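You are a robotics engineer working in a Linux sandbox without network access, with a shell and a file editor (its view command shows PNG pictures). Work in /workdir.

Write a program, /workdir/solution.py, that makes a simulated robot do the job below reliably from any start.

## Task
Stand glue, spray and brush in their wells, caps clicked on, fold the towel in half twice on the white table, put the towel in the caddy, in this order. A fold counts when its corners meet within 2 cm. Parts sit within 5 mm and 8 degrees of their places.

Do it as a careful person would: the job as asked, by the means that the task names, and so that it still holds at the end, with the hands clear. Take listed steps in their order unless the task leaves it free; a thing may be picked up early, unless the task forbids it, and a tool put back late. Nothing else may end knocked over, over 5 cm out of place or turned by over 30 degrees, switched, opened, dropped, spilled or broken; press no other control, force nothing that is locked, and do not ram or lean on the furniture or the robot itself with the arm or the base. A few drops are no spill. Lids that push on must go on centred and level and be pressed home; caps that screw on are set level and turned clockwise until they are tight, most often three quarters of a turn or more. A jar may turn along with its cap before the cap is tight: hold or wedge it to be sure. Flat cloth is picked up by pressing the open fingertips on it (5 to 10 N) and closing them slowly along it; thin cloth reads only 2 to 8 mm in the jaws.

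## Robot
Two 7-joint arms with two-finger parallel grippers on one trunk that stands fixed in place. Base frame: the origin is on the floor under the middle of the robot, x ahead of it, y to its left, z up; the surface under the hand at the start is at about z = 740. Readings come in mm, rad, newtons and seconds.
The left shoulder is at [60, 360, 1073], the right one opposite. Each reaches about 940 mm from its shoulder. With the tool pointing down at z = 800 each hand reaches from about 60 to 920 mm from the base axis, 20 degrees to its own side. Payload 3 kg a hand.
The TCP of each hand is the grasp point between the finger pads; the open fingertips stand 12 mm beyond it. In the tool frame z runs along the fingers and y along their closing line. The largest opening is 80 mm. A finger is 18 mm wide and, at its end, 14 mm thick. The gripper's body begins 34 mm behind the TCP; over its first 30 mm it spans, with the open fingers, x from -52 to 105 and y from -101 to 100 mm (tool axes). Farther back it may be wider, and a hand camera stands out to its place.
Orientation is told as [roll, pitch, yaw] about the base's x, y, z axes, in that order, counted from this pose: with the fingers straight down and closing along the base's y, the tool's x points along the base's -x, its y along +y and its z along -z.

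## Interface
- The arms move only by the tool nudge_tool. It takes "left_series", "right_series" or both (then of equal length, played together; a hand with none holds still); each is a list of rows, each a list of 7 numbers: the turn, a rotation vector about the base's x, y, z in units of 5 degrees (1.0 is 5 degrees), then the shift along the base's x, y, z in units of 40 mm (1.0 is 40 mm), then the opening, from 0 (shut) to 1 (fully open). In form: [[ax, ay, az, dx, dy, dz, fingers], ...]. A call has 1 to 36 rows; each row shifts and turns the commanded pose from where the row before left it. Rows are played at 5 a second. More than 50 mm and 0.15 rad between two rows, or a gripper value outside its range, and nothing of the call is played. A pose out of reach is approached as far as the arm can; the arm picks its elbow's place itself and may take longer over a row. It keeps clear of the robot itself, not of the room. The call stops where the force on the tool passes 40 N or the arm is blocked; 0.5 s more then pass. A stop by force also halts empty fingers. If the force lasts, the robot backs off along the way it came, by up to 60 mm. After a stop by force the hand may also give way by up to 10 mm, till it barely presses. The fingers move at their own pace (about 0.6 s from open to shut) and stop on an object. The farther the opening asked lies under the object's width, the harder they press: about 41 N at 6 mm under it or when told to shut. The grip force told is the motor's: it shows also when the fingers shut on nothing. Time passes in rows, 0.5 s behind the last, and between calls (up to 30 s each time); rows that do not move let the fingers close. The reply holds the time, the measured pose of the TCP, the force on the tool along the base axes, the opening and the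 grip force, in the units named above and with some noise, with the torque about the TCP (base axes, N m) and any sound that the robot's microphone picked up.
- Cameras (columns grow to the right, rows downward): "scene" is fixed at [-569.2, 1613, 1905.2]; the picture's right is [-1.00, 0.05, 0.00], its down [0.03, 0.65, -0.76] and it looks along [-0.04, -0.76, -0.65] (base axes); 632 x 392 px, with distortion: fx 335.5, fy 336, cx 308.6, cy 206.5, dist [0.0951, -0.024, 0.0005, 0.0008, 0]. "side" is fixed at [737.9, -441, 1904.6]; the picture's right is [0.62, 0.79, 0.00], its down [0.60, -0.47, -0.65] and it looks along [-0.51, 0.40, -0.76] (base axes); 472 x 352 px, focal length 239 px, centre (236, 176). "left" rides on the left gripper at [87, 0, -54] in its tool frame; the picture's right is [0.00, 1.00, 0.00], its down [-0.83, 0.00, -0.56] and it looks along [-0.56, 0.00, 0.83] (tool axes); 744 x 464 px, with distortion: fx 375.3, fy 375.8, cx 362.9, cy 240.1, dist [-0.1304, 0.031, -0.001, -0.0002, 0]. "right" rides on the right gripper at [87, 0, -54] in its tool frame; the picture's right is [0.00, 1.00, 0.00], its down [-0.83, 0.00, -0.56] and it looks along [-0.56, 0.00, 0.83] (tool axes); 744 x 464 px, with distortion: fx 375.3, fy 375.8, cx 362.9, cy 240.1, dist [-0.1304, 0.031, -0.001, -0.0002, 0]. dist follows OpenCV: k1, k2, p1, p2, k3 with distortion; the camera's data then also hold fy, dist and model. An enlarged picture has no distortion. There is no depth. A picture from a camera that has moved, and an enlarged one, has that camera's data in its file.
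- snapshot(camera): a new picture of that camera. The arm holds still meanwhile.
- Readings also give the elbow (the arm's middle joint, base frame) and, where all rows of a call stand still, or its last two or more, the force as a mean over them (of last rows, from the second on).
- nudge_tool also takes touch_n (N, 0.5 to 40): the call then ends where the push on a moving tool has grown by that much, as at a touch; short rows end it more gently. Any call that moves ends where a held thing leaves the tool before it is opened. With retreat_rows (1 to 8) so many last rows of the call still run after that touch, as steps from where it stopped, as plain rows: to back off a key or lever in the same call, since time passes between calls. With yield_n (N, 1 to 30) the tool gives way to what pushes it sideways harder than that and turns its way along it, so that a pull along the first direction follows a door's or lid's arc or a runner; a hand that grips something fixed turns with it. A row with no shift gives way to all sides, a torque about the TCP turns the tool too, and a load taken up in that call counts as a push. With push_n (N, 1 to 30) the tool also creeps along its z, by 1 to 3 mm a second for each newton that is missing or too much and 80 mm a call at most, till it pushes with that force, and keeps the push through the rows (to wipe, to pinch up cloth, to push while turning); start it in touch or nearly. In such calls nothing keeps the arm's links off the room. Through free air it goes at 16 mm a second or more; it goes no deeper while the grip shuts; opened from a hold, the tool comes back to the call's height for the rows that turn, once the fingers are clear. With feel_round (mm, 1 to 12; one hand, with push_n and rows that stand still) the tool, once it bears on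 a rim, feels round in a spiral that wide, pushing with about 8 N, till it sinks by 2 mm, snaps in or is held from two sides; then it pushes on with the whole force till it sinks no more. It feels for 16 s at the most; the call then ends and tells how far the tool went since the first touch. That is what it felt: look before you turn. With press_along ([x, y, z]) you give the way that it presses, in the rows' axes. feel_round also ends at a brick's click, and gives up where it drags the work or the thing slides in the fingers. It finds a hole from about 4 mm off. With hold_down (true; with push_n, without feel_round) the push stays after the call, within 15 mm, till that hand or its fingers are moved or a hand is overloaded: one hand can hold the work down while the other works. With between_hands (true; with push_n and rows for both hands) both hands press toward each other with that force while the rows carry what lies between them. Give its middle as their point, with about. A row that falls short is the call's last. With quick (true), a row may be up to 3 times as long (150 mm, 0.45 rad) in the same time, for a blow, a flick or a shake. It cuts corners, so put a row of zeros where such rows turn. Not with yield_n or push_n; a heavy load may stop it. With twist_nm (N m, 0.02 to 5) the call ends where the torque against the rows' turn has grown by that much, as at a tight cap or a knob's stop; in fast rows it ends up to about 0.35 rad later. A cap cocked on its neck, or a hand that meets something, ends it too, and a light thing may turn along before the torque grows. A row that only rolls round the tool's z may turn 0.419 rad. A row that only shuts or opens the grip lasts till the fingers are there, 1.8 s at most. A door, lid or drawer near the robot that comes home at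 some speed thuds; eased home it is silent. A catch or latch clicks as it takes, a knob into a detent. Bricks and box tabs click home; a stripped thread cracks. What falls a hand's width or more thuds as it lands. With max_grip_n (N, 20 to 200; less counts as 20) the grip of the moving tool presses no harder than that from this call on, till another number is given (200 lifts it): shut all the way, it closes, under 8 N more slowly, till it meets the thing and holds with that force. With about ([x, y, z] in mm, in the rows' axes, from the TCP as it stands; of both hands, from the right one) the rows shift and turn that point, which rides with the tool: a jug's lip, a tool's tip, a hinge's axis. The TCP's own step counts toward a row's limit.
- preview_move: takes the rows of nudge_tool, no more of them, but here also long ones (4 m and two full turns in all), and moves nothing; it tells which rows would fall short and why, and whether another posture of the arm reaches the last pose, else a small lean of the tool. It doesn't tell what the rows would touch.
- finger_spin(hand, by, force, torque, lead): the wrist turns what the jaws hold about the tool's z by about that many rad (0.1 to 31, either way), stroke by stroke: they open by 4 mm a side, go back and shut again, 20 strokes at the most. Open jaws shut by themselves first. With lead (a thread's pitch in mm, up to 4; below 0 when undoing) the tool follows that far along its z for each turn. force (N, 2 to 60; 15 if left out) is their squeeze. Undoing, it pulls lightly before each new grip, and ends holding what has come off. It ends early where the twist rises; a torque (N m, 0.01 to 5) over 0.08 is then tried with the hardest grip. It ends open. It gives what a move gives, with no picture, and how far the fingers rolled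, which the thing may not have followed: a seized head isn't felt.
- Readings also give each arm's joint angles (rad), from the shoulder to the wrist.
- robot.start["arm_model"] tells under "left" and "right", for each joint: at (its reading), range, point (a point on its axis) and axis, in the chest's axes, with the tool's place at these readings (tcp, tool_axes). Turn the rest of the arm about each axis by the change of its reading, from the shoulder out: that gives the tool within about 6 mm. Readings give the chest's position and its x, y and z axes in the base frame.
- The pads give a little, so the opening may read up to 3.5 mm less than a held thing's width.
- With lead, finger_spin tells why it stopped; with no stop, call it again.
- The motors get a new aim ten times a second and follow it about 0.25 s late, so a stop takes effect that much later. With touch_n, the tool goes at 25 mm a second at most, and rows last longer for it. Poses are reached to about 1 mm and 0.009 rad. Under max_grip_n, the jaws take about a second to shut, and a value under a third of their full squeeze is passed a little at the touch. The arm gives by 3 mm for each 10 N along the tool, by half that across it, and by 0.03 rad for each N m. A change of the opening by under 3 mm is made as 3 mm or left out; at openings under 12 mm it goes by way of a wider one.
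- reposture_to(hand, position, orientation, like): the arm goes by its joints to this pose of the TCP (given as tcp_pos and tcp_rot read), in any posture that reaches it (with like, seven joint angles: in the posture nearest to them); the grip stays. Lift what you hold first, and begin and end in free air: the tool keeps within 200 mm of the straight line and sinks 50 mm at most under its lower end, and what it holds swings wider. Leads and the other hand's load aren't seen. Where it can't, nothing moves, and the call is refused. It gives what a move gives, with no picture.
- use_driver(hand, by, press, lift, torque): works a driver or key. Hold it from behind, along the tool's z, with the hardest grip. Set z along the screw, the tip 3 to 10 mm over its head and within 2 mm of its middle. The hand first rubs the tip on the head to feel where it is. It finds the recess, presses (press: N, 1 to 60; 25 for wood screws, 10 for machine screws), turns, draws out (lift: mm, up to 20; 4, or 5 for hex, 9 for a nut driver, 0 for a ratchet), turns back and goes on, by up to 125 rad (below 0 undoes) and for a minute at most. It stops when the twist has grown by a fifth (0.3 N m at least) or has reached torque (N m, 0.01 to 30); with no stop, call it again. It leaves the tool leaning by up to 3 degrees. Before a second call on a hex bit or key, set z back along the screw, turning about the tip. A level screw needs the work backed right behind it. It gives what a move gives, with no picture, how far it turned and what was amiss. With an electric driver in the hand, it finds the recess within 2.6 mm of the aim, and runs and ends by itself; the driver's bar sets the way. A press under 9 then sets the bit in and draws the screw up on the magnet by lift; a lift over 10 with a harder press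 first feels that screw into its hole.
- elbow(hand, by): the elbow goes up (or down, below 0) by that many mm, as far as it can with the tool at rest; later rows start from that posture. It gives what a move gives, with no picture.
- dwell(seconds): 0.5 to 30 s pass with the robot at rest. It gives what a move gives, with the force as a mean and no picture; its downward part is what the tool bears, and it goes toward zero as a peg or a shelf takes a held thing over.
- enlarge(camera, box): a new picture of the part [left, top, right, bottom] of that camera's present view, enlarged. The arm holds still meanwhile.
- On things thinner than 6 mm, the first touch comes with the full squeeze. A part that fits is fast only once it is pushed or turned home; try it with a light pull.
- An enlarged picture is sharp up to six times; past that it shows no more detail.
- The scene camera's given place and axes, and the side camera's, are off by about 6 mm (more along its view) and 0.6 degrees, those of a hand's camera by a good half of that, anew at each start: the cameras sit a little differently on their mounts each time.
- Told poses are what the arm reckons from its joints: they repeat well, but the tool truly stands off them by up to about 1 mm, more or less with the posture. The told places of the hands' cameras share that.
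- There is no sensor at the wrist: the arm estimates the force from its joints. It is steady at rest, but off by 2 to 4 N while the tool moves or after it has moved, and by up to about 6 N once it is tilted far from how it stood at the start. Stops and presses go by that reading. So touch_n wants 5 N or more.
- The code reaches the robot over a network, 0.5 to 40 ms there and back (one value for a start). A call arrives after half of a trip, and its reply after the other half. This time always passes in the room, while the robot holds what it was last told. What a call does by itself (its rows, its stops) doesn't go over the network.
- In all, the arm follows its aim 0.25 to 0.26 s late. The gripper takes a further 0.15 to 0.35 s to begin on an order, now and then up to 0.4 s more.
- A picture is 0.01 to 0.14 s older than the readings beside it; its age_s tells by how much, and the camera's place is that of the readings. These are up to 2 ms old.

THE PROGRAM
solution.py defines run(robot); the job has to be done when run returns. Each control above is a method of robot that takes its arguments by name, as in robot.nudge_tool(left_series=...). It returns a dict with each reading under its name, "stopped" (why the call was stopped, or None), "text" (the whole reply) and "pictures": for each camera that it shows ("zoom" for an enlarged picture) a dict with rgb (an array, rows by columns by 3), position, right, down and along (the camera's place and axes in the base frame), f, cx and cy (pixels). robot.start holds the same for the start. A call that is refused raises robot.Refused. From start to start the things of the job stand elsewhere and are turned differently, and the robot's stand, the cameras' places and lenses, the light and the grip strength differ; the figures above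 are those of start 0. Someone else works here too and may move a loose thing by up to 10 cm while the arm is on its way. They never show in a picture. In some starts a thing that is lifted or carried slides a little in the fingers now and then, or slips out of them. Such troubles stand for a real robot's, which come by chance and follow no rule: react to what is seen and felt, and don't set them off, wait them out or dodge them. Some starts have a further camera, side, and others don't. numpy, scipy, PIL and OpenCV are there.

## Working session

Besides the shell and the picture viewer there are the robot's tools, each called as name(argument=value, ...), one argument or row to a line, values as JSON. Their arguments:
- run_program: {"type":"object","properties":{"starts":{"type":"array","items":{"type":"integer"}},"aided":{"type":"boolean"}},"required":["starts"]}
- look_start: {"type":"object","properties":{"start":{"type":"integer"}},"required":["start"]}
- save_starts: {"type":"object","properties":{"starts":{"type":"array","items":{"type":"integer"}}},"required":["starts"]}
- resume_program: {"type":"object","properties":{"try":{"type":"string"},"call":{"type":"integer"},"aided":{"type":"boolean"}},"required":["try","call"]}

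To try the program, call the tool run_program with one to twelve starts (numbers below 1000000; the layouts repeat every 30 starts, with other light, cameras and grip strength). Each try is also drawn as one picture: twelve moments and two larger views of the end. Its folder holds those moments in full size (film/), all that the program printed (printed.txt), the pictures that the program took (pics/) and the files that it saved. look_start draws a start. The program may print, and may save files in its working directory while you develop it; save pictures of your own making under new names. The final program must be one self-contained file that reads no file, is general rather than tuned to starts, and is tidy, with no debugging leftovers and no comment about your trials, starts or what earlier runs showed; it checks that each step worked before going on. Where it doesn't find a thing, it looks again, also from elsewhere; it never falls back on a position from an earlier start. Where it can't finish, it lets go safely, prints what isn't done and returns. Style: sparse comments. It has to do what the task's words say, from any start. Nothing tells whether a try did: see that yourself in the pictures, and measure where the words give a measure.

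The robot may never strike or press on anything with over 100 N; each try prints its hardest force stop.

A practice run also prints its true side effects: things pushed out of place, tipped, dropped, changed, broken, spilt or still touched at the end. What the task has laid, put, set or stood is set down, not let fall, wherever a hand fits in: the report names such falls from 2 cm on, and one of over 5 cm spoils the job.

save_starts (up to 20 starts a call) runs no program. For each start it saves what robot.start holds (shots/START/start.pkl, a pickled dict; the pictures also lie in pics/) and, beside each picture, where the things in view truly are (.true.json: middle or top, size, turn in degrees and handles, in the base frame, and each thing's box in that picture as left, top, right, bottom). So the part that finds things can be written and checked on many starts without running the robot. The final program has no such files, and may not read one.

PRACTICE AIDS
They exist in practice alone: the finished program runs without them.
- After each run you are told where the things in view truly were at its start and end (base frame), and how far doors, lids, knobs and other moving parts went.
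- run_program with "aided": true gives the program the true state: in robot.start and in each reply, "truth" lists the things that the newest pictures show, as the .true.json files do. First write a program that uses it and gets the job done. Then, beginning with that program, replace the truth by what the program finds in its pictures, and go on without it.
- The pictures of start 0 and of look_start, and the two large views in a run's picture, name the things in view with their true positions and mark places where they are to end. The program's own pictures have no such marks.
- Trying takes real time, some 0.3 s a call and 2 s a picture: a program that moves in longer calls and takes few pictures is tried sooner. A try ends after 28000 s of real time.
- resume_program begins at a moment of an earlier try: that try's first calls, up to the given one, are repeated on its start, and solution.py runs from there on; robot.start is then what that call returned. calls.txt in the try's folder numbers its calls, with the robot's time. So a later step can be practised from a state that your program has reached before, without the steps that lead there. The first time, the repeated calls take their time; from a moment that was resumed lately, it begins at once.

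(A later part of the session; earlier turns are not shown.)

```bash
cd /workdir; cat src/c_things.py src/d_bench.py
```

```text
# ---------------------------------------------------------------- the caddy

FLOOR, RIM, BLOCK = 744.0, 762.0, 772.0
WELLS = {"glue": (-70.0, 143.0, 13.5), "spray": (0.0, 143.0, 17.0), "brush": (70.0, 143.0, 10.4)}


def caddy_edges():
    """Points on the caddy's upper edges, their dark-to-bright normals, and which belong to wells."""
    rays = np.array([toward(a) for a in range(0, 360, 9)])
    points = [vec(x, y, BLOCK) + r * rays for x, y, r in WELLS.values()]
    normals = [rays] * 3
    sides = [((-100, 170, BLOCK), (100, 170, BLOCK), 90, 30), ((-100, -107, RIM), (100, -107, RIM), -90, 20)]
    for s, out in ((1, 0), (-1, 180)):
        sides += [((110 * s, 112, BLOCK), (110 * s, 164, BLOCK), out, 10), ((107 * s, -100, RIM), (107 * s, 90, RIM), out, 20)]
    for a, b, out, count in sides:
        points.append(np.linspace(a, b, count))
        normals.append(np.tile(toward(out), (count, 1)))
    points = np.vstack(points)
    return points, np.vstack(normals), np.arange(len(points)) < 3 * len(rays)


class Caddy:
    """The caddy at x, y (the middle of its tray) and yaw."""

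    POINTS, NORMALS, IN_WELL = caddy_edges()

    def __init__(self, pose):
        self.pose, self.origin, self.axes = vec(*pose), at(pose, 0), turn(UP, pose[2])
        self.normals = self.NORMALS @ self.axes.T

    def place(self, local):
        return np.asarray(local, float) @ self.axes.T + self.origin

    def local(self, points):
        return (points - self.origin) @ self.axes

    def well(self, name):
        return self.place((*WELLS[name][:2], FLOOR))

    def level(self, points, margin=0.0):
        """Height of the caddy or the table under the points."""
        x, y, _ = np.moveaxis(self.local(points), -1, 0)
        inside = (abs(x) < 110 + margin) & (abs(y - 30) < 140 + margin)
        return np.select([~inside, y > 106 - margin, np.maximum(abs(x), abs(y)) > 104 - margin], [TABLE, BLOCK, RIM], FLOOR)

    def points(self, view):
        """The edges that show against their background: of a side that faces the camera, that is its foot."""
        points = self.place(self.POINTS)
        points[~self.IN_WELL & (np.sum((view.eye - points) * self.normals, 1) > 0), 2] = TABLE
        return points

    def contrast(self, view, light, gap):
        """How well the outer edges show, and how well those of the wells do."""
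        rise = [view.sample(light, (self.points(view) + d * self.normals)[None], np.nan)[0] for d in (-gap, gap)]
        rise = np.nan_to_num(np.clip(rise[1] - rise[0], -0.2, 0.7))
        return float(rise[~self.IN_WELL].mean()), float(rise[self.IN_WELL].mean())

    def snapped(self, view):
        """The pose nearby that suits this picture best, as a first guess for its edges."""
        light = np.where(view.open, np.log(view.image.mean(2) + 0.05), np.nan).astype(np.float32)
        pose = self.pose
        for gap, steps in ((8, (4, 4, 2)), (4, (2, 2, 1)), (2, (1, 1, 0.5))):
            pose, _ = climb(lambda q: np.dot(Caddy(q).contrast(view, light, gap), (1, 0.3)), pose, steps, 2)
        return Caddy(pose), Caddy(pose).contrast(view, light, 3)

    def observe(self, view, reach, hidden):
        points = self.points(view)
        pixels = view.project(points)
        along = view.project(points + np.cross(UP, self.normals)) - pixels
        normals = along[:, ::-1] * (1, -1) / (np.linalg.norm(along, axis=1, keepdims=True) + 1e-9)
        normals *= np.sign(np.sum(normals * (view.project(points + self.normals) - pixels), 1))[:, None]
        return normals, *view.edges(pixels, normals, reach, hidden, rising=True)

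    def fitted(self, view, hidden, used, moves, reaches):
        """The caddy moved to fit some of its edges, with how many of them fit and how many could."""
        caddy = self
        for reach in reaches:
            normals, edges, found, seen = caddy.observe(view, reach, hidden)

            def misfit(q):
                return np.sum((view.project(Caddy(caddy.pose + q @ moves).points(view)) - edges) * normals, 1)[found & used]

            q = least_squares(lambda q: np.r_[misfit(q), q], np.zeros(len(moves)), loss="soft_l1", f_scale=0.2 * reach).x
            good, caddy = np.sum(abs(misfit(q)) < 1.3), Caddy(caddy.pose + q @ moves)
        log('  caddy', good, np.sum(seen & used), caddy.pose.round(1))  #D
        return caddy, good, np.sum(seen & used)

    def refined(self, view):
        """The caddy as this picture has it, or None if it isn't about here."""
        caddy, good, most = self.snapped(view)[0].fitted(view, None, ~self.IN_WELL, 10 * np.eye(3), (5, 3, 2))
        return caddy if good > max(30, 0.55 * most) else None

    def centred(self, view, name, hidden):
        """The caddy shifted so that one well fits a close picture, or None if the well isn't there."""
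        own = np.arange(len(self.POINTS)) // 40 == list(WELLS).index(name)
        for x, y in sorted(itertools.product((0, -4, 4), repeat=2), key=norm):
            caddy, good, most = Caddy(self.pose + (x, y, 0)).fitted(view, hidden, own, 3 * np.eye(3)[:2], (8, 4, 2))
            if good >= max(10, 0.6 * most):
                return caddy
        return None


def find_caddy(view, last=None):
    """The empty wells tell which way round it stands; once they are taken, its last pose does."""
    chart = Chart((100, -700), (950, 800), 2.0)
    blue = view.sample((view.tones["blue"] & view.open).astype(np.uint8), chart.points(RIM))
    for blob in blobs(cv2.morphologyEx(blue, cv2.MORPH_CLOSE, np.ones((5, 5))), 4000)[:2]:
        middle, _, angle = cv2.minAreaRect(chart.place(outline(blob)).astype(np.float32))
        guesses = [Caddy((*(middle - 30 * toward(yaw + 90)[:2]), yaw)) for yaw in angle + np.arange(0, 360, 90)
                   if last is None or abs(wrap(yaw - last.pose[2])) <= 90]
        caddy, (outer, wells) = max((guess.snapped(view) for guess in guesses), key=lambda t: sum(t[1]))
        log('  find', round(outer, 2), round(wells, 2), caddy.pose.round())  #D
        if outer > 0.22 and (last or wells > 0.2):
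            return caddy
    return None


# ---------------------------------------------------------------- loose things

def drum(radius, low, high):
    return np.array([at(radius * toward(a), z) for z in (low, high) for a in range(0, 360, 10)])


def slab(width, depth, low, high):
    return np.array(list(itertools.product((-width / 2, width / 2), (-depth / 2, depth / 2), (low, high))), float)


# Convex parts stacked along z from the foot; the longest one gives a thing its colour.
PARTS = {
    "glue": [("white", drum(13, 1.4, 8.2)), ("purple", drum(13.35, 8.2, 61.5)), ("white", drum(13, 61.5, 64)),
             ("white", drum(10.6, 64, 77)), ("white", drum(9, 77, 83.5))],
    "spray": [("white", drum(16.5, 1.4, 8)), ("green", drum(16.85, 8, 65.4)), ("white", drum(16.5, 65.4, 70)),
              ("white", drum(13.5, 70, 81.4)), ("white", drum(7, 81.4, 96))],
    "brush": [("red", slab(15, 15.2, 0, 75)), ("red", slab(15.2, 29.6, 75, 86.7)), ("yellow", slab(11.5, 26.5, 86.7, 103))],
    "glue cap": [("purple", drum(13, 0, 26.8))],
    "spray cap": [("green", drum(16.4, 0, 32))],
}
SHOULDERS = {"glue": 64.0, "spray": 70.0}


class Thing:
    """A loose thing with its foot at p; the third of its axes runs up through it."""

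    def __init__(self, name, p, axes=None, parts=None):
        self.name, self.p, self.axes = name, p, np.eye(3) if axes is None else axes
        self.parts = parts or PARTS[name]
        self.colour, body = max(self.parts, key=lambda part: np.ptp(part[1][:, 2]))
        self.radius, self.middle = body[:, 1].max(), body[:, 2].mean()
        self.height = self.parts[-1][1][:, 2].max()

    def place(self, local):
        return np.asarray(local, float) @ self.axes.T + self.p

    def centre(self):
        return self.place((0, 0, self.height / 2))

    def skin(self):
        return self.place(np.vstack([corners for _, corners in self.parts]))

    def lean(self):
        return math.degrees(math.acos(np.clip(self.axes[2, 2], -1, 1)))

    def moved(self, by, pivot):
        spin = spun(by[3:])
        return Thing(self.name, pivot + by[:3] + spin @ (self.p - pivot), spin @ self.axes, self.parts)

    def carried(self, start, end):
        """Where it is once the hand that holds it has gone from one pose to another."""
        return self.moved(np.r_[end[0] - start[0], twist(start[1], end[1])], start[0])

    def discs(self):
        """Level discs (x, y, top, radius) that cover it from above."""
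        rows = []
        for _, corners in self.parts:
            radius = np.hypot(corners[:, 0], corners[:, 1]).max()
            for z in np.linspace(corners[:, 2].min(), corners[:, 2].max(), 2 + int(np.ptp(corners[:, 2]) / 8)):
                rows.append([*self.place((0, 0, z)) + UP * radius * math.sin(math.radians(self.lean())), radius])
        return np.array(rows)

    def hulls(self, view):
        """Colour, corners and their pixels for each part's outline, from the farthest part to the nearest."""
        eye = (view.eye - self.p) @ self.axes[:, 2]
        hulls = []
        for colour, corners in sorted(self.parts, key=lambda part: -max(part[1][:, 2].min() - eye, eye - part[1][:, 2].max())):
            pixels = view.project(self.place(corners))
            keep = cv2.convexHull(pixels.astype(np.float32), returnPoints=False)[:, 0]
            hulls.append((colour, corners[keep], pixels[keep]))
        return hulls

    def paint(self, view, hulls=None):
        """Each pixel's part, counted from 1 in the order of the hulls."""
        canvas = np.zeros(view.open.shape, np.uint8)
        for k, (_, _, pixels) in enumerate(hulls or self.hulls(view)):
            cv2.fillConvexPoly(canvas, np.round(16 * pixels).astype(np.int32), k + 1, shift=4)
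        return canvas

    def match(self, view, hidden):
        """How many pixels speak for this pose, less those against it, and how many could."""
        hulls = self.hulls(view)
        canvas = self.paint(view, hulls)
        u, v, w, h = cv2.boundingRect(canvas)
        box = np.s_[v:v + h, u:u + w]
        canvas = canvas[box] * (view.open[box] & ~hidden[box])
        score = most = 0.0
        # A glossy label loses its colour when it is seen along its length.
        facing = norm(np.cross(unit(view.eye - self.place((0, 0, self.middle))), self.axes[:, 2]))
        sure = np.clip(2.5 * facing - 0.6, 0.1, 1) if self.name in ("glue", "spray") else 1.0
        for k, (colour, _, _) in enumerate(hulls):
            hits = view.tones[colour][box][canvas == k + 1]
            gain, loss = {"white": (0.5, 0.7), "yellow": (1.0, 0.3)}.get(colour, (1.0, sure))
            score += gain * hits.sum() - loss * (~hits).sum()
            most += gain * (hits.sum() + min(loss / gain, 1) * (~hits).sum())
        return score, most

    def contour(self, view):
        """Own points, pixels and outward normals along the visible borders between colours."""
        hulls = self.hulls(view)
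        canvas = self.paint(view, hulls)
        colours = np.array([""] + [hull[0] for hull in hulls])
        points, normals = [], []
        for k, (colour, corners, pixels) in enumerate(hulls):
            for a, b, pa, pb in zip(corners, np.roll(corners, -1, 0), pixels, np.roll(pixels, -1, 0)):
                count = max(1, round(norm(pb - pa) / 4))
                normal = unit((pb - pa)[::-1] * (1, -1))
                normal *= np.sign(normal @ (pa - pixels.mean(0)))
                for f in (np.arange(count) + 0.5) / count:
                    inner, outer = (np.round(pa + f * (pb - pa) + d * normal).astype(int)[::-1] for d in (-1.5, 2))
                    if all((0 <= i).all() and (i < canvas.shape).all() for i in (inner, outer)):
                        beside = canvas[tuple(outer)]
                        if canvas[tuple(inner)] == k + 1 and beside <= k and colours[beside] != colour:
                            points.append(a + f * (b - a))
                            normals.append(normal)
        return np.reshape(points, (-1, 3)), np.reshape(normals, (-1, 2))

    def support(self, view, rival):
        """The share of its outline that shows as an edge, where a rival pose differs from it."""
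        points, normals = self.contour(view)
        pixels = view.project(self.place(points))
        differs = abs(np.sum((view.project(rival.place(points)) - pixels) * normals, 1)) > 2.5
        if differs.sum() < 4:
            return 1.0
        _, found, seen = view.edges(pixels[differs], normals[differs], 1.5)
        return found[seen].mean() if seen.any() else 1.0

    def refined(self, view, moves, pivot, hidden=None, span=(-1, 200)):
        """The pose that fits the edges within a span of its height; each of the moves is a likely shift and turn."""
        q = np.zeros(len(moves))
        for reach in (5, 3, 2):
            now = self.moved(q @ moves, pivot)
            points, normals = now.contour(view)
            within = (points[:, 2] > span[0]) & (points[:, 2] < span[1])
            if within.sum() < 8:
                break
            points, normals = points[within], normals[within]
            edges, found, _ = view.edges(view.project(now.place(points)), normals, reach, hidden)
            weight = 2 * math.sqrt(15 / max(found.sum(), 15))

            def misfit(z):
                pixels = view.project(self.moved(z @ moves, pivot).place(points))
                return np.r_[weight * np.arcsinh(np.sum((pixels - edges) * normals, 1)[found]), z]

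            q = least_squares(misfit, q).x
        return self.moved(q @ moves, pivot)


def agreement(thing, views, hidden):
    score, most = np.sum([thing.match(view, mask) for view, mask in zip(views, hidden)], 0)
    return score / max(most, 150)


def covered(view, things):
    mask = np.zeros(view.open.shape, np.uint8)
    for thing in things:
        mask |= thing.paint(view)
    return cv2.dilate(mask, np.ones((5, 5))) > 0


def stowed(name, caddy, capped=False, yaw=0.0):
    """What shows of a thing that stands in its well."""
    parts = [(colour, np.maximum(corners, (-99, -99, BLOCK - FLOOR))) for colour, corners in PARTS[name]
             if corners[:, 2].max() > BLOCK - FLOOR and not (capped and corners[:, 2].max() > SHOULDERS[name])]
    if capped:
        parts += [(colour, corners + SHOULDERS[name] * UP) for colour, corners in PARTS[name + " cap"]]
    return Thing(name, caddy.well(name), turn(UP, yaw), parts)


def resting(name, caddy, q):
    """A thing with its coloured middle over q: upright, or with its top toward q[2], then lifted, raised and rolled."""
    thing = Thing(name, at(q, 0))
    ground = float(caddy.level(thing.p))
    if len(q) == 2:
        sunk = name in WELLS and any(norm(at(caddy.well(w), 0) - thing.p) < 6 for w in WELLS)
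        return Thing(name, at(q, FLOOR if sunk else ground))
    lift, pitch, roll = (*q, 0, 0, 0)[3:6]
    across = np.cross(toward(q[2]), UP)
    axes = turn(across, pitch) @ np.column_stack([UP, across, toward(q[2])]) @ turn(UP, roll)
    ground = FLOOR if ground == RIM or len(q) > 3 else ground
    return Thing(name, at(q, ground + lift + thing.radius) - thing.middle * axes[:, 2], axes)


def open_end_down(cap, views):
    """The cap or the cap turned end for end, as the shading of its ends tells: the open one is dark inside."""
    votes = []
    for view, (z, way) in itertools.product(views, ((0, -1), (cap.height, 1))):
        seen = cap.refined(view, np.diag([1.5, 1.5, 0, 0, 0, 0.03]), cap.centre())
        facing = way * unit(view.eye - cap.centre()) @ cap.axes[:, 2]
        light = np.where(view.open, np.log(view.image.mean(2) + 0.02), np.nan).astype(np.float32)
        rings = view.sample(light, seen.place([drum(f * cap.radius, z, z) for f in (0.3, 0.55, 0.85, 0.93)]), np.nan)
        if facing > 0.3 and np.isfinite(rings).all():
            hollow = np.median(rings[2:].max(0)) - np.percentile(rings[:2], 35)
            log('  hollow', cap.name, way, round(facing, 2), round(float(hollow), 2))  #D
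            votes.append(way * facing * np.clip(hollow - 0.18, -0.18, 0.3))
    return cap.moved(np.r_[0, 0, 0, math.pi * cap.axes[:, 0]], cap.centre()) if sum(votes) > 0 else cap


def find_thing(name, views, caddy, others):
    """The resting pose that suits the views best, or None."""
    hidden = [covered(view, others) for view in views]
    model = Thing(name, np.zeros(3))

    def score(q):
        thing = resting(name, caddy, q)
        return sum(thing.match(view, mask)[0] for view, mask in zip(views, hidden))

    starts = []
    for view, mask in zip(views, hidden):
        for blob, ground in itertools.product(blobs(view.tones[model.colour] & view.open & ~mask, 120)[:5], (FLOOR, BLOCK)):
            pixel = np.argwhere(blob).mean(0)[::-1]
            upright, flat = (view.on_level(pixel, ground + z)[0] for z in (model.middle, model.radius))
            if norm(flat[:2] - caddy.pose[:2]) < 650 and (ground == FLOOR or caddy.level(flat, 25) > FLOOR):
                along = max(range(0, 360, 15), key=lambda a: score([*flat[:2], a]))
                for a in (along, along + 180):
                    starts.append(max(([*(flat + d * toward(a))[:2], a] for d in range(-20, 21, 5)), key=score))
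                starts += [upright[:2]] * (name != "brush")
    fits = [climb(score, q, (4, 4, 10)[:len(q)], 3) for q in sorted(starts, key=score)[-6:]]
    if not fits:
        return None
    q, value = max(fits, key=lambda fit: fit[1] * (1.04 if len(fit[0]) == 2 else 1))
    if len(views) > 1 and agreement(resting(name, caddy, q), views, hidden) < 0.8:
        rolls = (0, 45, 90, 135) if name == "brush" else (0,)
        propped = [(*fit[0], *more) for fit in fits if len(fit[0]) == 3
                   for more in itertools.product((4, 15, 28), (-25, 3, 25, 55), rolls)]
        for start in sorted(propped, key=score)[-3:]:
            trial, worth = climb(score, start, (4, 4, 10, 4, 10, 20), 3)
            if worth / 1.12 > value and abs(trial[4]) < 70 and trial[3] > -2:
                q, value = trial, worth / 1.12
    thing = resting(name, caddy, q)
    log('  agree', name, round(agreement(thing, views, hidden), 2), np.round(q))  #D
    if agreement(thing, views, hidden) < 0.4:
        return None
    return thing if name in WELLS else open_end_down(thing, views)


# ---------------------------------------------------------------- the table and what is on it

ORDER = ("glue", "spray", "brush", "glue cap", "spray cap")
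DEPTH = 580.0  # of the strip of table that is used


@functools.cache
def hand_points(opening):
    """Points on the skin of the fingers, gripper, camera and wrist, in the tool's axes."""
    near = opening / 2
    boxes = [(-32, 32, -101, 101, -105, -34), (-53, -30, -19, 19, -82, -43), (30, 105, -22, 22, -80, -40),
             (-50, 50, -50, 50, -260, -105)]
    for s in (-1, 1):
        boxes += [(-9, 9, s * near, s * (near + 14), -10, TIP), (-11, 11, s * near, s * (near + 27), -34, -10)]
    points = []
    for box in boxes:
        lines = [np.linspace(a, b, 2 + int(abs(b - a) / 14)) for a, b in zip(box[::2], box[1::2])]
        grid = np.stack(np.meshgrid(*lines, indexing="ij"), -1)
        skin = np.ones(grid.shape[:3], bool)
        skin[1:-1, 1:-1, 1:-1] = False
        points.append(grid[skin])
    return np.vstack(points)


def table_limits(view):
    """The table's near edge and where other things begin on its far and right sides, or None."""
    light = cv2.GaussianBlur(np.log(view.image.mean(2) + 0.05), (0, 0), 1.2)
    smooth = cv2.erode(((np.hypot(*np.gradient(light)) < 0.025) & view.tones["white"] & view.open).astype(np.uint8), None)
    chart = Chart(view.eye[:2] - (350, 600), view.eye[:2] + (550, 300), 4.0)
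    level = chart.points(TABLE)
    found = blobs(cv2.morphologyEx(view.sample(smooth, level), cv2.MORPH_OPEN, np.ones((3, 3))), 10000)
    if not found:
        return None
    bare = found[0]
    ahead = np.where(bare, chart.x, np.nan)[:, (abs(chart.y[0] - view.eye[1]) < 80) & bare.any(0)]
    near, far = np.median(np.nanmin(ahead, 0)) - 5, np.median(np.nanmax(ahead, 0)) + 5
    towel = ndimage.binary_dilation(view.sample(view.tones["orange"].astype(np.uint8), level), iterations=8)
    unseen = ndimage.binary_dilation(view.sample(view.open.astype(np.uint8), level) == 0, iterations=4)
    taken = ndimage.binary_opening(~bare & ~towel & ~unseen, iterations=3) & (abs(chart.x - near - 220) < 180)
    right = chart.y[taken & (chart.y < view.eye[1] - 120)].max(initial=chart.y.min())
    return (near, min(far, near + DEPTH), right) if far - near > 450 else None


class Bench:
    """What is known of the table, the caddy and its things."""

    def __init__(self, rig):
        self.rig, self.caddy = rig, None
        self.near = self.far = self.right = None
        self.done, self.loose = set(), {}

    def standing(self):
        return {name: stowed(name, self.caddy, name + " cap" in self.done) for name in WELLS if name in self.done}

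    def things(self, but=None):
        return [thing for name, thing in (self.standing() | self.loose).items() if name != but]

    def headroom(self, points, things, margin=3.0):
        """How far the points stay above whatever is under them."""
        under = np.maximum.reduce([self.caddy.level(points, margin), 825 * (points[:, 1] < self.right + margin),
                                   np.minimum(TABLE + 1.4 * (points[:, 0] + margin - self.far), 1015)])
        low = points[:, 2] < 900
        if things and low.any():
            discs = np.vstack([thing.discs() for thing in things])
            over = np.linalg.norm(points[low, None, :2] - discs[:, :2], axis=2) < discs[:, 3] + margin + 5
            under[low] = np.maximum(under[low], (over * discs[:, 2]).max(1))
        return float((points[:, 2] - under).min())

    def room(self, pose, opening, things, margin=3.0):
        return self.headroom(pose[0] + hand_points(opening) @ pose[1].T, things, margin)

    def overlook(self, h, p, height, yaw):
        """A picture from straight above a place."""
        axes = tool(yaw, 25)
        self.rig.travel(h, at(p, TABLE + height) - axes @ LENS, axes, FULL, height=880)
        return self.rig.look(h)

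    def measure_table(self):
        for x, y in ((490, -230), (450, -300), (560, -150)):
            limits = table_limits(self.overlook("right", (x, y), 580, 0))
            if limits:
                self.near, self.far, self.right = limits
                return
        raise Failed("the table was not found")

    def vantages(self, h, target, wishes):
        """Pictures of a place, for each wish (yaw, tilt, distance) from as near that yaw as the arm allows."""
        rig, views, used = self.rig, [], []
        for yaw, tilt, distance in wishes:
            for change in (0, -30, 30, -60, 60, -90, -120, 90):
                axes = tool(SIDE[h] * (yaw + change), tilt)
                p = target - distance * axes @ vec(-0.45, 0, 0.89) - axes @ LENS
                fresh = all(abs(yaw + change - a) > 50 or tilt != b for a, b in used)
                if fresh and 300 < norm((p - shoulder(h))[:2]) < 760 and rig.reaches(h, rig.route(h, rig.aim[h], (p, axes), 910)):
                    rig.travel(h, p, axes, FULL)
                    views.append(rig.look(h))
                    used.append((yaw + change, tilt))
                    break
        return views

    def seek_caddy(self, h):
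        places = [self.caddy.place((0, 30, 0))] if self.caddy else []
        for p in places + [(470, 180), (540, 380), (500, -50), (620, 200), (400, 450), (500, -300)]:
            for view in self.vantages(h, at(p, TABLE), [(0, 28, 500)]):
                caddy = find_caddy(view, self.caddy if self.done else None)
                if caddy:
                    self.caddy = caddy
                    return
        raise Failed("the caddy was not found")

    def measure_caddy(self, h, distance=330, yaw=0):
        """Fixes the caddy's pose from two close pictures, and returns them."""
        for attempt in range(4):
            if attempt or not self.caddy:
                self.seek_caddy(h)
            wishes = [(yaw - 25 * attempt - more, 0, distance + 15 * attempt) for more in (0, 75)]
            views = self.vantages(h, self.caddy.place((0, 40, BLOCK)), wishes)
            if len(views) > 1 and not (self.done or self.rig.cameras[h].tuned):
                self.rig.cameras[h].tune(views, self.caddy)
            poses = [fit.pose for view in views if (fit := self.caddy.refined(view))]
            if len(poses) >= (1 if attempt else 2) and norm(poses[0][:2] - poses[-1][:2]) < 5 + 3 * attempt:
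                self.caddy = Caddy(np.mean(poses, 0))
                return views
        raise Failed("the caddy could not be measured")
```

```bash
cd /workdir; cat src/e_stow.py
```

```text
# ---------------------------------------------------------------- glue, spray, brush and caps

GRIP_HEIGHT = {"glue": 55.0, "spray": 66.0, "brush": 62.0, "glue cap": 21.0, "spray cap": 26.0}


def grasp(thing, axes, shallow, lower):
    """The hand's pose for a grip on the thing with these axes."""
    along = GRIP_HEIGHT[thing.name] - lower
    p = thing.place((0, 0, along if thing.lean() < 135 else thing.height - along))
    if 45 < thing.lean() < 135:
        tips = hand_points(0)[hand_points(0)[:, 2] > -11]
        shallow += max(0, 2 - thing.radius - (tips @ axes[2]).min())
    return p + shallow * axes[:, 2] / axes[2, 2], axes


def easy_yaw(h, p):
    return heading(p - shoulder(h)) - 20 * SIDE[h]


def strain(h, p, axes):
    """How awkward a pose is for the wrist."""
    yaw, tilt, _ = angles(h, p, axes)
    if tilt < 40:
        return abs(yaw - easy_yaw(h, p)) / 60
    aside = abs(wrap(yaw - heading(p - shoulder(h))))
    return abs(aside - 70) / 30 + 10 * (aside > 125)


class Stower:
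    def __init__(self, bench):
        self.bench, self.rig, self.hand = bench, bench.rig, "left"
        self.pressed, self.hold = set(), None

    @property
    def held(self):
        thing, pose = self.hold
        return thing.carried(pose, self.pose())

    @held.setter
    def held(self, thing):
        self.hold = thing, self.pose()

    def pose(self):
        return self.rig.pose(self.hand)

    def use(self, h):
        if h != self.hand:
            self.rig.park(self.hand)
            self.hand = h

    # ------------------------------------------------------------ looking

    def survey(self, attempt=0):
        """Finds the caddy again, checks what is stowed and finds what is loose."""
        bench = self.bench
        self.use("left")
        views = bench.measure_caddy(self.hand, 330 + 40 * min(attempt, 3), -40 * (attempt % 3))
        blank = [np.zeros_like(view.open) for view in views]
        for name in WELLS:
            yaws = range(0, 180, 15) if name == "brush" else [0]
            options = {(): 0.15 if name in bench.done else 0.48,
                       (name,): max(agreement(stowed(name, bench.caddy, False, yaw), views, blank) for yaw in yaws)}
            if name in SHOULDERS:
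                options[name, name + " cap"] = agreement(stowed(name, bench.caddy, True), views, blank)
            log('  stowed?', name, np.round(list(options.values()), 2))  #D
            bench.done = bench.done - {name, name + " cap"} | set(max(options, key=options.get))
        self.pressed &= bench.done
        bench.loose = {}
        for name in ORDER:
            if name not in bench.done:
                self.find(name, views)

    def find(self, name, views):
        thing = find_thing(name, views, self.bench.caddy, self.bench.things(name))
        if thing:
            self.bench.loose[name] = thing
        log('  found', name, thing and (thing.centre().round(1), round(thing.lean()), round(heading(thing.axes[:, 2]))))  #D

    def search(self, name):
        """Looks round the caddy for a thing that isn't in it, and again from nearer where it has fallen over."""
        bench = self.bench
        for radius, way in itertools.product((170, 380), (0, 90, 180, 270)):
            if name not in bench.loose:
                p = bench.caddy.place(at(vec(0, 30, 0) + radius * toward(way), TABLE))
                self.find(name, bench.vantages(self.hand, np.clip(p, (330, -400, 0), (760, 700, TABLE)), [(0, 15, 420)]))
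        if name not in bench.loose:
            raise Failed(f"the {name} was not found")
        thing = bench.loose[name]
        if name != "brush" and thing.lean() > 10 or abs(bench.caddy.local(thing.centre())[:2]).max() > 80:
            yaw = wrap(heading(thing.axes[:, 2]) + 40, 180) - 40 if thing.lean() > 10 else 0
            self.find(name, bench.vantages(self.hand, thing.centre(), [(yaw, -8, 250), (yaw - 90 * np.sign(yaw + 40), 0, 250)]))
        return bench.loose[name]

    # ------------------------------------------------------------ planning

    def goal(self, name):
        """Where the thing's foot ends, and how far above that it first meets something."""
        if name in WELLS:
            return self.bench.caddy.well(name), BLOCK - FLOOR
        bottle = self.bench.standing()[name.split()[0]]
        return bottle.place((0, 0, SHOULDERS[bottle.name])), bottle.height - SHOULDERS[bottle.name]

    def grips(self, thing, h):
        """Poses in which the fingers get round the thing, each with a cost."""
        lean, top = thing.lean(), heading(thing.axes[:, 2])
        if abs(lean - 90) > 78:
            wishes = [(0, easy_yaw(h, thing.p) + a, -15 * (lean > 90)) for a in range(-105, 106, 15)]
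        else:
            wishes = [(0.3 * abs(tilt + min(lean, 15)), top + 180, tilt) for tilt in (-15, -8, -2, 12)]
            wishes += [(2, top, tilt) for tilt in (0, 15, 30)]
        things = self.bench.things(thing.name)
        holds = [(0, 0), (4, 0), (10, 0)] if abs(lean - 90) > 45 else [(0, 0), (3, 0)] + [(0, 14), (0, 35)] * (thing.name in WELLS)
        for (cost, yaw, tilt), (shallow, lower) in itertools.product(wishes, holds):
            pick = grasp(thing, tool(yaw, tilt), shallow, lower)
            rooms = [self.bench.room(pick, 2 * thing.radius + 18, things, margin) for margin in (2, 9)]
            if rooms[0] > 1 and within_reach(h, at(pick[0], 850), pick[1]):
                yield cost + shallow + lower / 4 + 2 * (rooms[1] < 1) + strain(h, *pick), pick

    def options(self, thing, h, lean, centres):
        """Grips, each with a pose of the hand that has the thing at one of the places with that lean; the best first."""
        found = []
        for (cost, pick), centre in itertools.product(self.grips(thing, h), centres):
            spin = turn(pick[1][:, 1] if thing.lean() > 168 else np.cross(thing.axes[:, 2], UP), thing.lean() - lean)
            for a in range(0, 360, 15):
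                whole = turn(UP, a) @ spin
                place = (centre + whole @ (pick[0] - thing.centre()), whole @ pick[1])
                if place[1][2, 0] > -0.4 and place[1][2, 2] < -0.02 and strain(h, *place) < 3:
                    swing = abs(angles(h, *place)[0] - angles(h, *pick)[0]) / (60 if thing.lean() < 12 else 200)
                    found.append((cost + strain(h, *place) + swing, pick, place))
        things = [other for other in self.bench.things(thing.name) if lean or other.name != thing.name.split()[0]]
        for strict in (True, False):
            for _, pick, place in sorted(found, key=lambda option: option[0])[:400]:
                rooms = [self.bench.room(place, 2 * thing.radius + 18, things, margin) for margin in (3, 9)]
                if (rooms[1] > 5) == strict and rooms[0] > 2:
                    yield pick, place

    def direct(self, thing, h):
        if thing.lean() < 135:
            for pick, place in self.options(thing, h, 0, [self.goal(thing.name)[0] + thing.height / 2 * UP]):
                yield pick, place, [self.hover(thing.carried(pick, place), place)]

    def indirect(self, thing, h):
        """Ways to lay it down in the open so that it can be taken to its place from there."""
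        bench = self.bench
        lean = 112 if thing.lean() > 135 else 90 if thing.lean() > 45 else 0
        height = thing.height / 2 if lean == 0 else thing.radius + 0.2 * (lean - 90)
        centres = [bench.caddy.place((x, y, FLOOR + height + 7 * (lean > 90)))
                   for x, y in ((0, -10), (-40, -40), (40, -40), (-40, 30), (40, 30))]
        for pick, place in itertools.islice(self.options(thing, h, lean, centres), 150):
            laid = thing.carried(pick, place)
            then = resting(thing.name, bench.caddy, (*laid.centre()[:2], heading(laid.axes[:, 2]))[:3 if lean else 2])
            if bench.headroom(laid.skin() + 3 * UP, bench.things(thing.name), 10) > 0 and any(
                    cost < 3 and pose[1][:, 0] @ then.axes[:, 2] > -0.5 for cost, pose in self.grips(then, h)):
                yield pick, place, [(place[0] + 30 * UP, place[1])]

    def plan(self, thing, ways):
        """The first of the ways that an arm can go, or None."""
        rig = self.rig
        for h in HANDS:
            for pick, place, before in itertools.islice(ways(thing, h), 24):
                self.use(h)
                if rig.reaches(h, rig.route(h, rig.aim[h], pick, 910) + rig.route(h, pick, *before, 880) + [place]):
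                    log('  plan', ways.__name__, h, angles(h, *pick).round(), angles(h, *place).round())  #D
                    return pick, place
        return None

    def skin(self, thing, pose):
        return np.vstack([pose[0] + hand_points(2 * thing.radius) @ pose[1].T, thing.skin()])

    def hover(self, thing, pose):
        """From the hand's pose on a thing, a pose in which the camera sees both the thing and its place."""
        foot, entry = self.goal(thing.name)
        p, axes = pose[0] - thing.p + foot + (entry + 26) * UP, pose[1]
        if axes[2, 2] < -0.7:
            return p, axes
        things = self.bench.things(thing.name)
        return max(((p + d * axes[:, 1] - 65 * at(axes[:, 2], 0), axes) for d in (-55, 55)),
                   key=lambda aside: self.bench.headroom(self.skin(thing.carried(pose, aside), aside), things, 15))

    # ------------------------------------------------------------ handling

    def take(self, thing, pick):
        """Looks once more from just above, and grips."""
        rig, h, name = self.rig, self.hand, thing.name
        rise = thing.discs()[:, 2].max() + TIP + 22 - pick[0][2]
        rig.travel(h, pick[0] + max(rise, 50) * UP, pick[1], 2 * thing.radius + 18)
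        view = rig.look(h)
        hidden = covered(view, [other for other in self.bench.things(name) if other.height > thing.height or other.lean() < 45])
        seen = thing.refined(view, np.diag([3, 3, 0, 0, 0, 0.05 * (45 < thing.lean() < 135)]), thing.centre(), hidden)
        log('  pre', name, (seen.p - thing.p).round(1), round(agreement(seen, [view], [hidden]), 2)); cmp(rig, seen); show(view, [seen], None, 'pre')  #D
        if agreement(seen, [view], [hidden]) < 0.4:
            raise Failed(f"the {name} is no longer where it was seen")
        spin = seen.axes @ thing.axes.T
        p, axes = seen.p + spin @ (pick[0] - thing.p), spin @ pick[1]
        rig.move(h, at(p, seen.discs()[:, 2].max() + TIP + 6), axes, speed=80)
        if rig.move(h, p + rig.aim[h][0] - rig.pos(h), touch_n=8) and rig.pos(h)[2] > p[2] + 3:
            raise Failed(f"the fingers met something beside the {name}")
        rig.grip(h, 0)
        self.held = seen
        if not self.holds():
            rig.grip(h, max(2 * thing.radius + 18, rig.width(h) + 8))
            raise Failed(f"the fingers missed the {name}")
        view = rig.look(h)
        self.held = self.by_foot(seen.refined(view, self.play_in_hand(3, 0.03, 0.008), self.pose()[0]), view)
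        cmp(rig, self.held); show(view, [self.held], None, 'held')  #D

    def holds(self):
        return self.hold is not None and -4 < self.rig.width(self.hand) - 2 * self.held.radius < (2.5, 7)[self.held.name == "brush"]

    def play_in_hand(self, level, upward, swing):
        """The shifts and turns that are likely for a thing between the pads."""
        axes = self.pose()[1]
        moves = np.zeros((4, 6))
        moves[:3, :3] = 1.5 * axes[:, 1], level * unit(np.cross(axes[:, 1], UP)), upward * UP
        moves[3, 3:] = swing * axes[:, 1]
        return moves

    def by_foot(self, held, view):
        return held.refined(view, np.c_[held.axes[:, :2].T, np.zeros((2, 3))], held.p, span=(-1, 12))

    def gauge(self, view):
        """Finds out whether the held thing has slid in the fingers."""
        held = self.held
        if not self.holds():
            raise Failed(f"the {held.name} slipped out")
        (pivot, axes), blank = self.pose(), np.zeros_like(view.open)
        view.tones["red"] |= view.tones["pink"]
        moves = self.play_in_hand(1, 1, math.radians(1))[1:]
        sunk = BLOCK - held.p[2] + 15 if held.name in WELLS else -1

        def score(q):
            return held.moved(q @ moves, pivot).match(view, blank)[0] * (1 - 0.003 * (abs(q[0]) + abs(q[2])))

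        start = max((vec(0, -d, 0) for d in range(0, 26, 2)), key=score)
        now = held.moved(climb(score, start, (2, 2, 4), 3)[0] @ moves, pivot)
        now = now.refined(view, self.play_in_hand(1, 3, 0.03), pivot, span=(sunk, 85))
        log('  gauge', (now.p - held.p).round(1), round(np.degrees(norm(twist(held.axes, now.axes))), 1), round(agreement(held, [view], [blank]), 2), round(agreement(now, [view], [blank]), 2)); cmp(self.rig, held); show(view, [held], self.bench.caddy, 'hover')  #D
        moved = (now.p - held.p) @ axes[:, 2] > 2.5 or held.p[2] - now.p[2] > 4 or norm(twist(held.axes, now.axes)) > 0.12
        if moved: log('  support', round(held.support(view, now), 2))  #D
        if moved and held.support(view, now) < 0.6:
            log('NOTE slid', (now.p - held.p).round(0), round(np.degrees(norm(twist(held.axes, now.axes))))); cmp(self.rig, now)  #D
            self.held = self.by_foot(now, view) if sunk < 0 else now

    def carry(self, end):
        """Takes the held thing to a pose of the hand, as low as is safe."""
        rig, h, start, held = self.rig, self.hand, self.pose(), self.held
        things = self.bench.things(held.name)
        for height in np.arange(max(start[0][2] + 15, end[0][2]), 960, 10):
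            poses = rig.route(h, start, end, height)
            steps = [(a[0] + f * (b[0] - a[0]), spun(f * twist(a[1], b[1])) @ a[1])
                     for a, b in zip(poses, poses[1:]) for f in np.linspace(0, 1, 7) if a[0][2] == b[0][2]]
            room = min((self.bench.headroom(self.skin(held.carried(start, pose), pose), things, 8) for pose in steps), default=99)
            if room > (20 if height < 875 else 8) and rig.reaches(h, poses):
                return rig.travel(h, *end, height=height, speed=130, spin=0.11)
        raise Failed(f"there is no way to carry the {held.name}")

    def target(self, view):
        """Where the held thing's foot is to end, from a close picture."""
        bench, held = self.bench, self.held
        if held.name in WELLS:
            caddy = bench.caddy.centred(view, held.name, covered(view, [held, *bench.things(held.name)]))
            if caddy is None:
                log('NOTE no well')  #D
                caddy = bench.caddy.refined(view)
            if caddy is None:
                raise Failed("the well is no longer where it was seen")
            bench.caddy = caddy
            return caddy.well(held.name)
        bottle = bench.standing()[held.name.split()[0]]
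        hidden = covered(view, [held])
        seen = bottle.refined(view, np.diag([1.5, 1.5, 0, 0, 0, 0]), bottle.p, hidden, span=(55, 200))
        log('  bottle', (seen.p - bottle.p).round(1), round(agreement(seen, [view], [hidden]), 2))  #D
        if agreement(seen, [view], [hidden]) < 0.3:
            raise Failed(f"the {bottle.name} is no longer where it was seen")
        return seen.place((0, 0, SHOULDERS[bottle.name]))

    def steer(self, foot, gaps):
        """Brings the held thing upright over a place in steps, each making good the arm's lag."""
        rig, h = self.rig, self.hand
        for k, gap in enumerate(gaps):
            (p, axes), held = self.pose(), self.held
            spin = spun(np.cross(held.axes[:, 2], UP))
            wish = foot + gap * UP + spin @ (p - held.p) + at(rig.aim[h][0] - p, 0) * (k > 0)
            if rig.move(h, wish, spin @ (rig.aim[h][1] if k else axes), **({"speed": 70} if norm(wish - p) > 30 else {"touch_n": 9})):
                break
        log('  off', (self.held.p - foot).round(1), round(self.held.lean(), 1)); cmp(rig, self.held, True)  #D

    def lower(self, foot, force):
        self.rig.shift(self.hand, (foot[2] - self.held.p[2] - 0.3 * force) * UP, touch_n=force, speed=20 if force < 10 else 10)
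        log('  left', round(self.held.p[2] - foot[2], 1))  #D

    def insert(self):
        """Feels the held thing into its place; returns whether it went in."""
        rig, h, name = self.rig, self.hand, self.held.name
        view = rig.look(h)
        self.gauge(view)
        foot, entry, clicks = self.target(view), self.goal(name)[1], rig.clicks
        self.steer(foot, (entry + 17, entry + 9, entry + 3))
        self.lower(foot, 9)
        if self.held.p[2] > foot[2] + 4 and rig.clicks == clicks:
            self.gauge(rig.look(h))
        if self.held.p[2] > foot[2] + 6 and rig.clicks == clicks:
            rig.play([{h: (), "rows": 10}], push_n=8, feel_round=5, press_along=[0, 0, -1])
            log('NOTE felt', round(self.held.p[2] - foot[2], 1))  #D
        inside = self.held.p[2] < foot[2] + (10 if name in WELLS else 7) or rig.clicks > clicks
        for force in (14, 22) if inside and name not in WELLS else ():
            if rig.clicks == clicks:
                self.lower(foot, force)
        if rig.clicks > clicks:
            self.pressed.add(name)
        return inside

    def release(self):
        rig, h, held = self.rig, self.hand, self.held
        rig.play([{h: (None, None, 2 * held.radius + 12), "rows": 3, "slow": True}])
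        self.hold = None
        if held.name == "brush" and held.lean() < 45:
            (p, axes), wide = rig.aim[h], 2 * held.radius + 34
            back = p - 24 * at(axes[:, 2], 0)
            rig.grip(h, wide)
            if self.bench.room((back, axes), wide, self.bench.things(held.name)) > 2:
                rig.move(h, back, speed=60)
        rig.move(h, at(rig.aim[h][0], 900), speed=100)

    def set_down(self, pose):
        self.carry((pose[0] + 30 * UP, pose[1]))
        self.rig.move(self.hand, pose[0] - 4 * UP, touch_n=7)
        self.release()

    def stow(self, thing, pick, place):
        self.take(thing, pick)
        home = self.pose()
        try:
            for _ in range(3):
                self.carry(self.hover(self.held.carried(self.pose(), place), place))
                if self.insert():
                    self.bench.done.add(thing.name)
                    return self.release()
                self.rig.shift(self.hand, 25 * UP, speed=60)
        finally:
            if self.holds():
                self.set_down(home)

    def touch(self, p, force, then=(0, 0, 0)):
        """Presses the shut fingertips on a point from above, where they have room to go on by a step."""
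        rig, h, p = self.rig, self.hand, p + TIP * UP
        things = [thing for thing in self.bench.things() if np.linalg.norm(thing.discs()[:, :2] - p[:2], axis=1).min() > 12]
        for a, tilt in sorted(itertools.product(range(-120, 121, 20), (0, 20, 40)), key=lambda wish: abs(wish[0]) + 9 * wish[1]):
            axes = tool(easy_yaw(h, p) + a, tilt)
            if all(self.bench.room((q + 8 * UP, axes), 0, things) > 0 for q in (p, p + then)) and rig.reaches(
                    h, rig.route(h, rig.aim[h], (p, axes), 910)):
                rig.travel(h, p + 20 * UP, axes, 0)
                return rig.move(h, p - 12 * UP, touch_n=force, speed=15)
        raise Failed("the fingers can't get there")

    def press_home(self, name):
        bottle = self.bench.standing()[name.split()[0]]
        top, clicks = bottle.place((0, 0, bottle.height)), self.rig.clicks
        self.touch(top, 28)
        if self.pose()[0][2] - TIP < top[2] + 1.5 or self.rig.clicks > clicks:
            self.pressed.add(name)
        log('NOTE pressed', self.rig.clicks - clicks, name in self.pressed)  #D
        self.clear()

    def draw_out(self, thing):
        """Draws a thing that the fingers can't get round away from the caddy's walls."""
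        caddy, p = self.bench.caddy, thing.centre()
        way = 40 * unit(caddy.place((0, -20, p[2])) - p) * (1 if caddy.level(p) > TABLE else -1)
        log('NOTE draw out', thing.name)  #D
        self.touch(p + (thing.radius if abs(thing.lean() - 90) < 45 else thing.height / 2) * UP, 6, way)
        self.rig.shift(self.hand, way, speed=20, push_n=5, press_along=[0, 0, -1])
        self.clear()

    def advance(self, name):
        """One step toward having a thing in its place."""
        if name in self.bench.done:
            return self.press_home(name)
        thing = self.search(name)
        if plan := self.plan(thing, self.direct):
            self.stow(thing, *plan)
        elif plan := self.plan(thing, self.indirect):
            self.take(thing, plan[0])
            self.set_down(plan[1])
        else:
            self.draw_out(thing)

    def clear(self):
        """Sets down whatever the hand still holds, and takes the hand up."""
        rig, h = self.rig, self.hand
        if self.holds():
            rig.move(h, at(rig.aim[h][0], PRESS), touch_n=7)
            rig.grip(h, rig.width(h) + 20)
        self.hold = None
        rig.move(h, at(rig.aim[h][0], max(910, rig.aim[h][0][2])), speed=100)

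    def run(self):
        bench, tries, name = self.bench, dict.fromkeys(ORDER, 0), ORDER[0]
        self.rig.park(OTHER[self.hand])
        while True:
            self.survey(tries[name] * (name not in bench.done))
            due = [name for name in ORDER if name not in bench.done or name not in {*WELLS, *self.pressed}]
            if not due:
                return
            name = min((name for name in due if name in WELLS or name.split()[0] in bench.done), key=lambda name: tries[name] // 5)
            tries[name] += 1
            if tries[name] > 10:
                raise Failed(f"the {name} could not be put in place")
            log('=== ', name)  #D
            try:
                self.advance(name)
            except Failed as trouble:
                log('TROUBLE', trouble); tr(self.rig, name)  #D
                self.clear()
```

```bash
cd /workdir; cat dev/sl.sh; ls runs | tail -14; bash dev/sl.sh 113 43 | cut -c1-220 | head -120
```

```text
#!/bin/bash
cd /workdir; for d in runs/${1}_start${2:-*}; do echo "== $d"; python3 - $d/log.txt <<'PY' | sed 's/array//; s/the commanded.*//' | cut -c1-${W:-150}
import sys,re
pend=[]
for l in open(sys.argv[1]):
    l=l.rstrip()
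    if l.startswith('#'): continue
    if re.match(r'  (found|hollow|agree)',l): pend.append(l.strip()); continue
    if l.startswith('==='): name=l[4:].strip(); continue
    if re.search('plan|draw out|pressed|TROUBLE',l) and pend:
        mine=[p for p in pend if re.match(r'\w+ %s (?!cap)'%name,p)]
        print('  '+name+': '+' | '.join(re.sub(r'\w+ %s '%name,lambda m:m[0][0]+' ',p) for p in mine[-5:]).replace('  ',' ').replace('array','')); pend=[]
    if re.search('TROUBLE|NOTE|plan|TRUE|CRASH|STOWED',l): print(l.split('| caddy')[0])
PY
done
111_start22
112_start11
113_start42
113_start43
113_start44
113_start45
113_start46
113_start47
113_start48
113_start49
113_start50
113_start51
113_start52
113_start53
== runs/113_start43
  glue: a 0.67 [468. 253.] | f (([467.9, 253.2, 785.8]), 0, 0)
  plan direct left [-65.   0.   0.] [-65.   0.   0.]
  spray: a 0.49 [353. 296.] | f (([353.1, 296.2, 792. ]), 0, 0)
  plan indirect right [86.  0.  0.] [86.  0.  0.]
  spray: a 0.74 [390. 212.] | f (([389.7, 211.7, 792. ]), 0, 0)
  plan direct left [-44.   0.   0.] [-29.   0.   0.]
  brush: a 0.81 [354. 169. 340.] | f (([366.9, 164.4, 751.6]), 90, -20)
  plan direct left [-200.  -15.    0.] [-65.  75.  -0.]
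NOTE felt 16.4
NOTE no well
TROUBLE the left hand was stopped on its way: stopped in row 33 (left hand): the force on the tool passed its limit at 40 N (the readings are from aft
   TRUE brush [380.0, 156.0, 825.0] tilt 77 yaw 71.0 
  glue: a 0.51 [376. 356. 38.  0. 45.  0.] | f (([380.2, 359.1, 762.2]), 45, 38) | a 0.36 [376. 357. 78.  2. 45.  5.] | f None
NOTE draw out glue
  brush: a 0.78 [385. 122. 25.] | f (([397.5, 128.3, 747.6]), 90, 25) | a 0.76 [385. 122. 25.] | f (([397.8, 128.3, 747.6]), 90, 25)
NOTE draw out brush
  brush: a 0.74 [409. 91. 25.] | f (([421.4, 96.7, 747.6]), 90, 25) | a 0.82 [408. 91. 25.] | f (([421.1, 97.2, 747.6]), 90, 25)
NOTE draw out brush
  brush: a 0.72 [426. 69. 25.] | f (([438.8, 75.1, 747.6]), 90, 25) | a 0.83 [426. 69. 25.] | f (([438.4, 75. , 747.6]), 90, 25)
  plan direct left [-155.  -15.    0.] [-110.   75.   -0.]
NOTE no well
NOTE felt 0.3
  glue cap: a 0.83 [371. 337. 52.] | f (([370.7, 337.2, 757. ]), 90, 53) | a 0.79 [372. 337. 55.] | h 1 0.56 1.12 | f (([371.9, 336.9, 757. ]), 90, -1
NOTE draw out glue cap
TROUBLE the left hand was stopped on its way: stopped in row 9 (left hand): the arm was blocked (arm near the robot's body); 
   TRUE glue cap [372.0, 336.0, 757.0] tilt 90 yaw 145.0 
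  glue cap: f (([370.7, 336.7, 757. ]), 90, 58) | a 0.8 [371. 337. 55.] | h 1 0.56 1.15 | h 1 0.36 0.05 | f (([371.3, 336.5, 757. ]), 90, -125)
NOTE draw out glue cap
NOTE straightened left [-0.  -0.5 -0.   2.9  0.2  0.9 -2.2]
  glue cap: h 1 0.9 2.36 | f (([345. , 318.4, 757.4]), 180, -90) | a 0.74 [344. 318.] | h 1 0.82 1.35 | f (([344. , 317.6, 757.4]), 180, -90)
NOTE draw out glue cap
  glue cap: h 1 0.91 2.14 | f (([343. , 317.5, 757.4]), 180, -90) | a 0.73 [342. 318.] | h 1 0.83 1.36 | f (([341.7, 317.9, 757.4]), 180, -90)
NOTE draw out glue cap
  glue cap: h 1 0.9 2.05 | f (([334.4, 318.2, 757.4]), 180, -90) | a 0.76 [333. 319.] | h 1 0.83 1.79 | f (([332.8, 318.9, 757.4]), 180, -90)
NOTE draw out glue cap
  spray cap: a 0.52 [269. 240.] | h 1 0.85 0.03 | h 1 0.88 -0.0 | f (([268.8, 239.8, 760. ]), 0, 0)
NOTE draw out spray cap
  spray cap: a 0.61 [267. 254.] | h 1 0.85 0.03 | h 1 0.87 -0.01 | f (([267.5, 253.5, 760. ]), 0, 0)
NOTE draw out spray cap
NOTE reposture refused it found no way there; nothing moved
NOTE straightened right [ 0.6  1.6  1.5  1.1 -1.4  1.8  0.5]
NOTE reposture refused it found no way there; nothing moved
NOTE straightened right [ 0.6  1.6  1.5  1.1 -1.4  1.8  0.5]
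```

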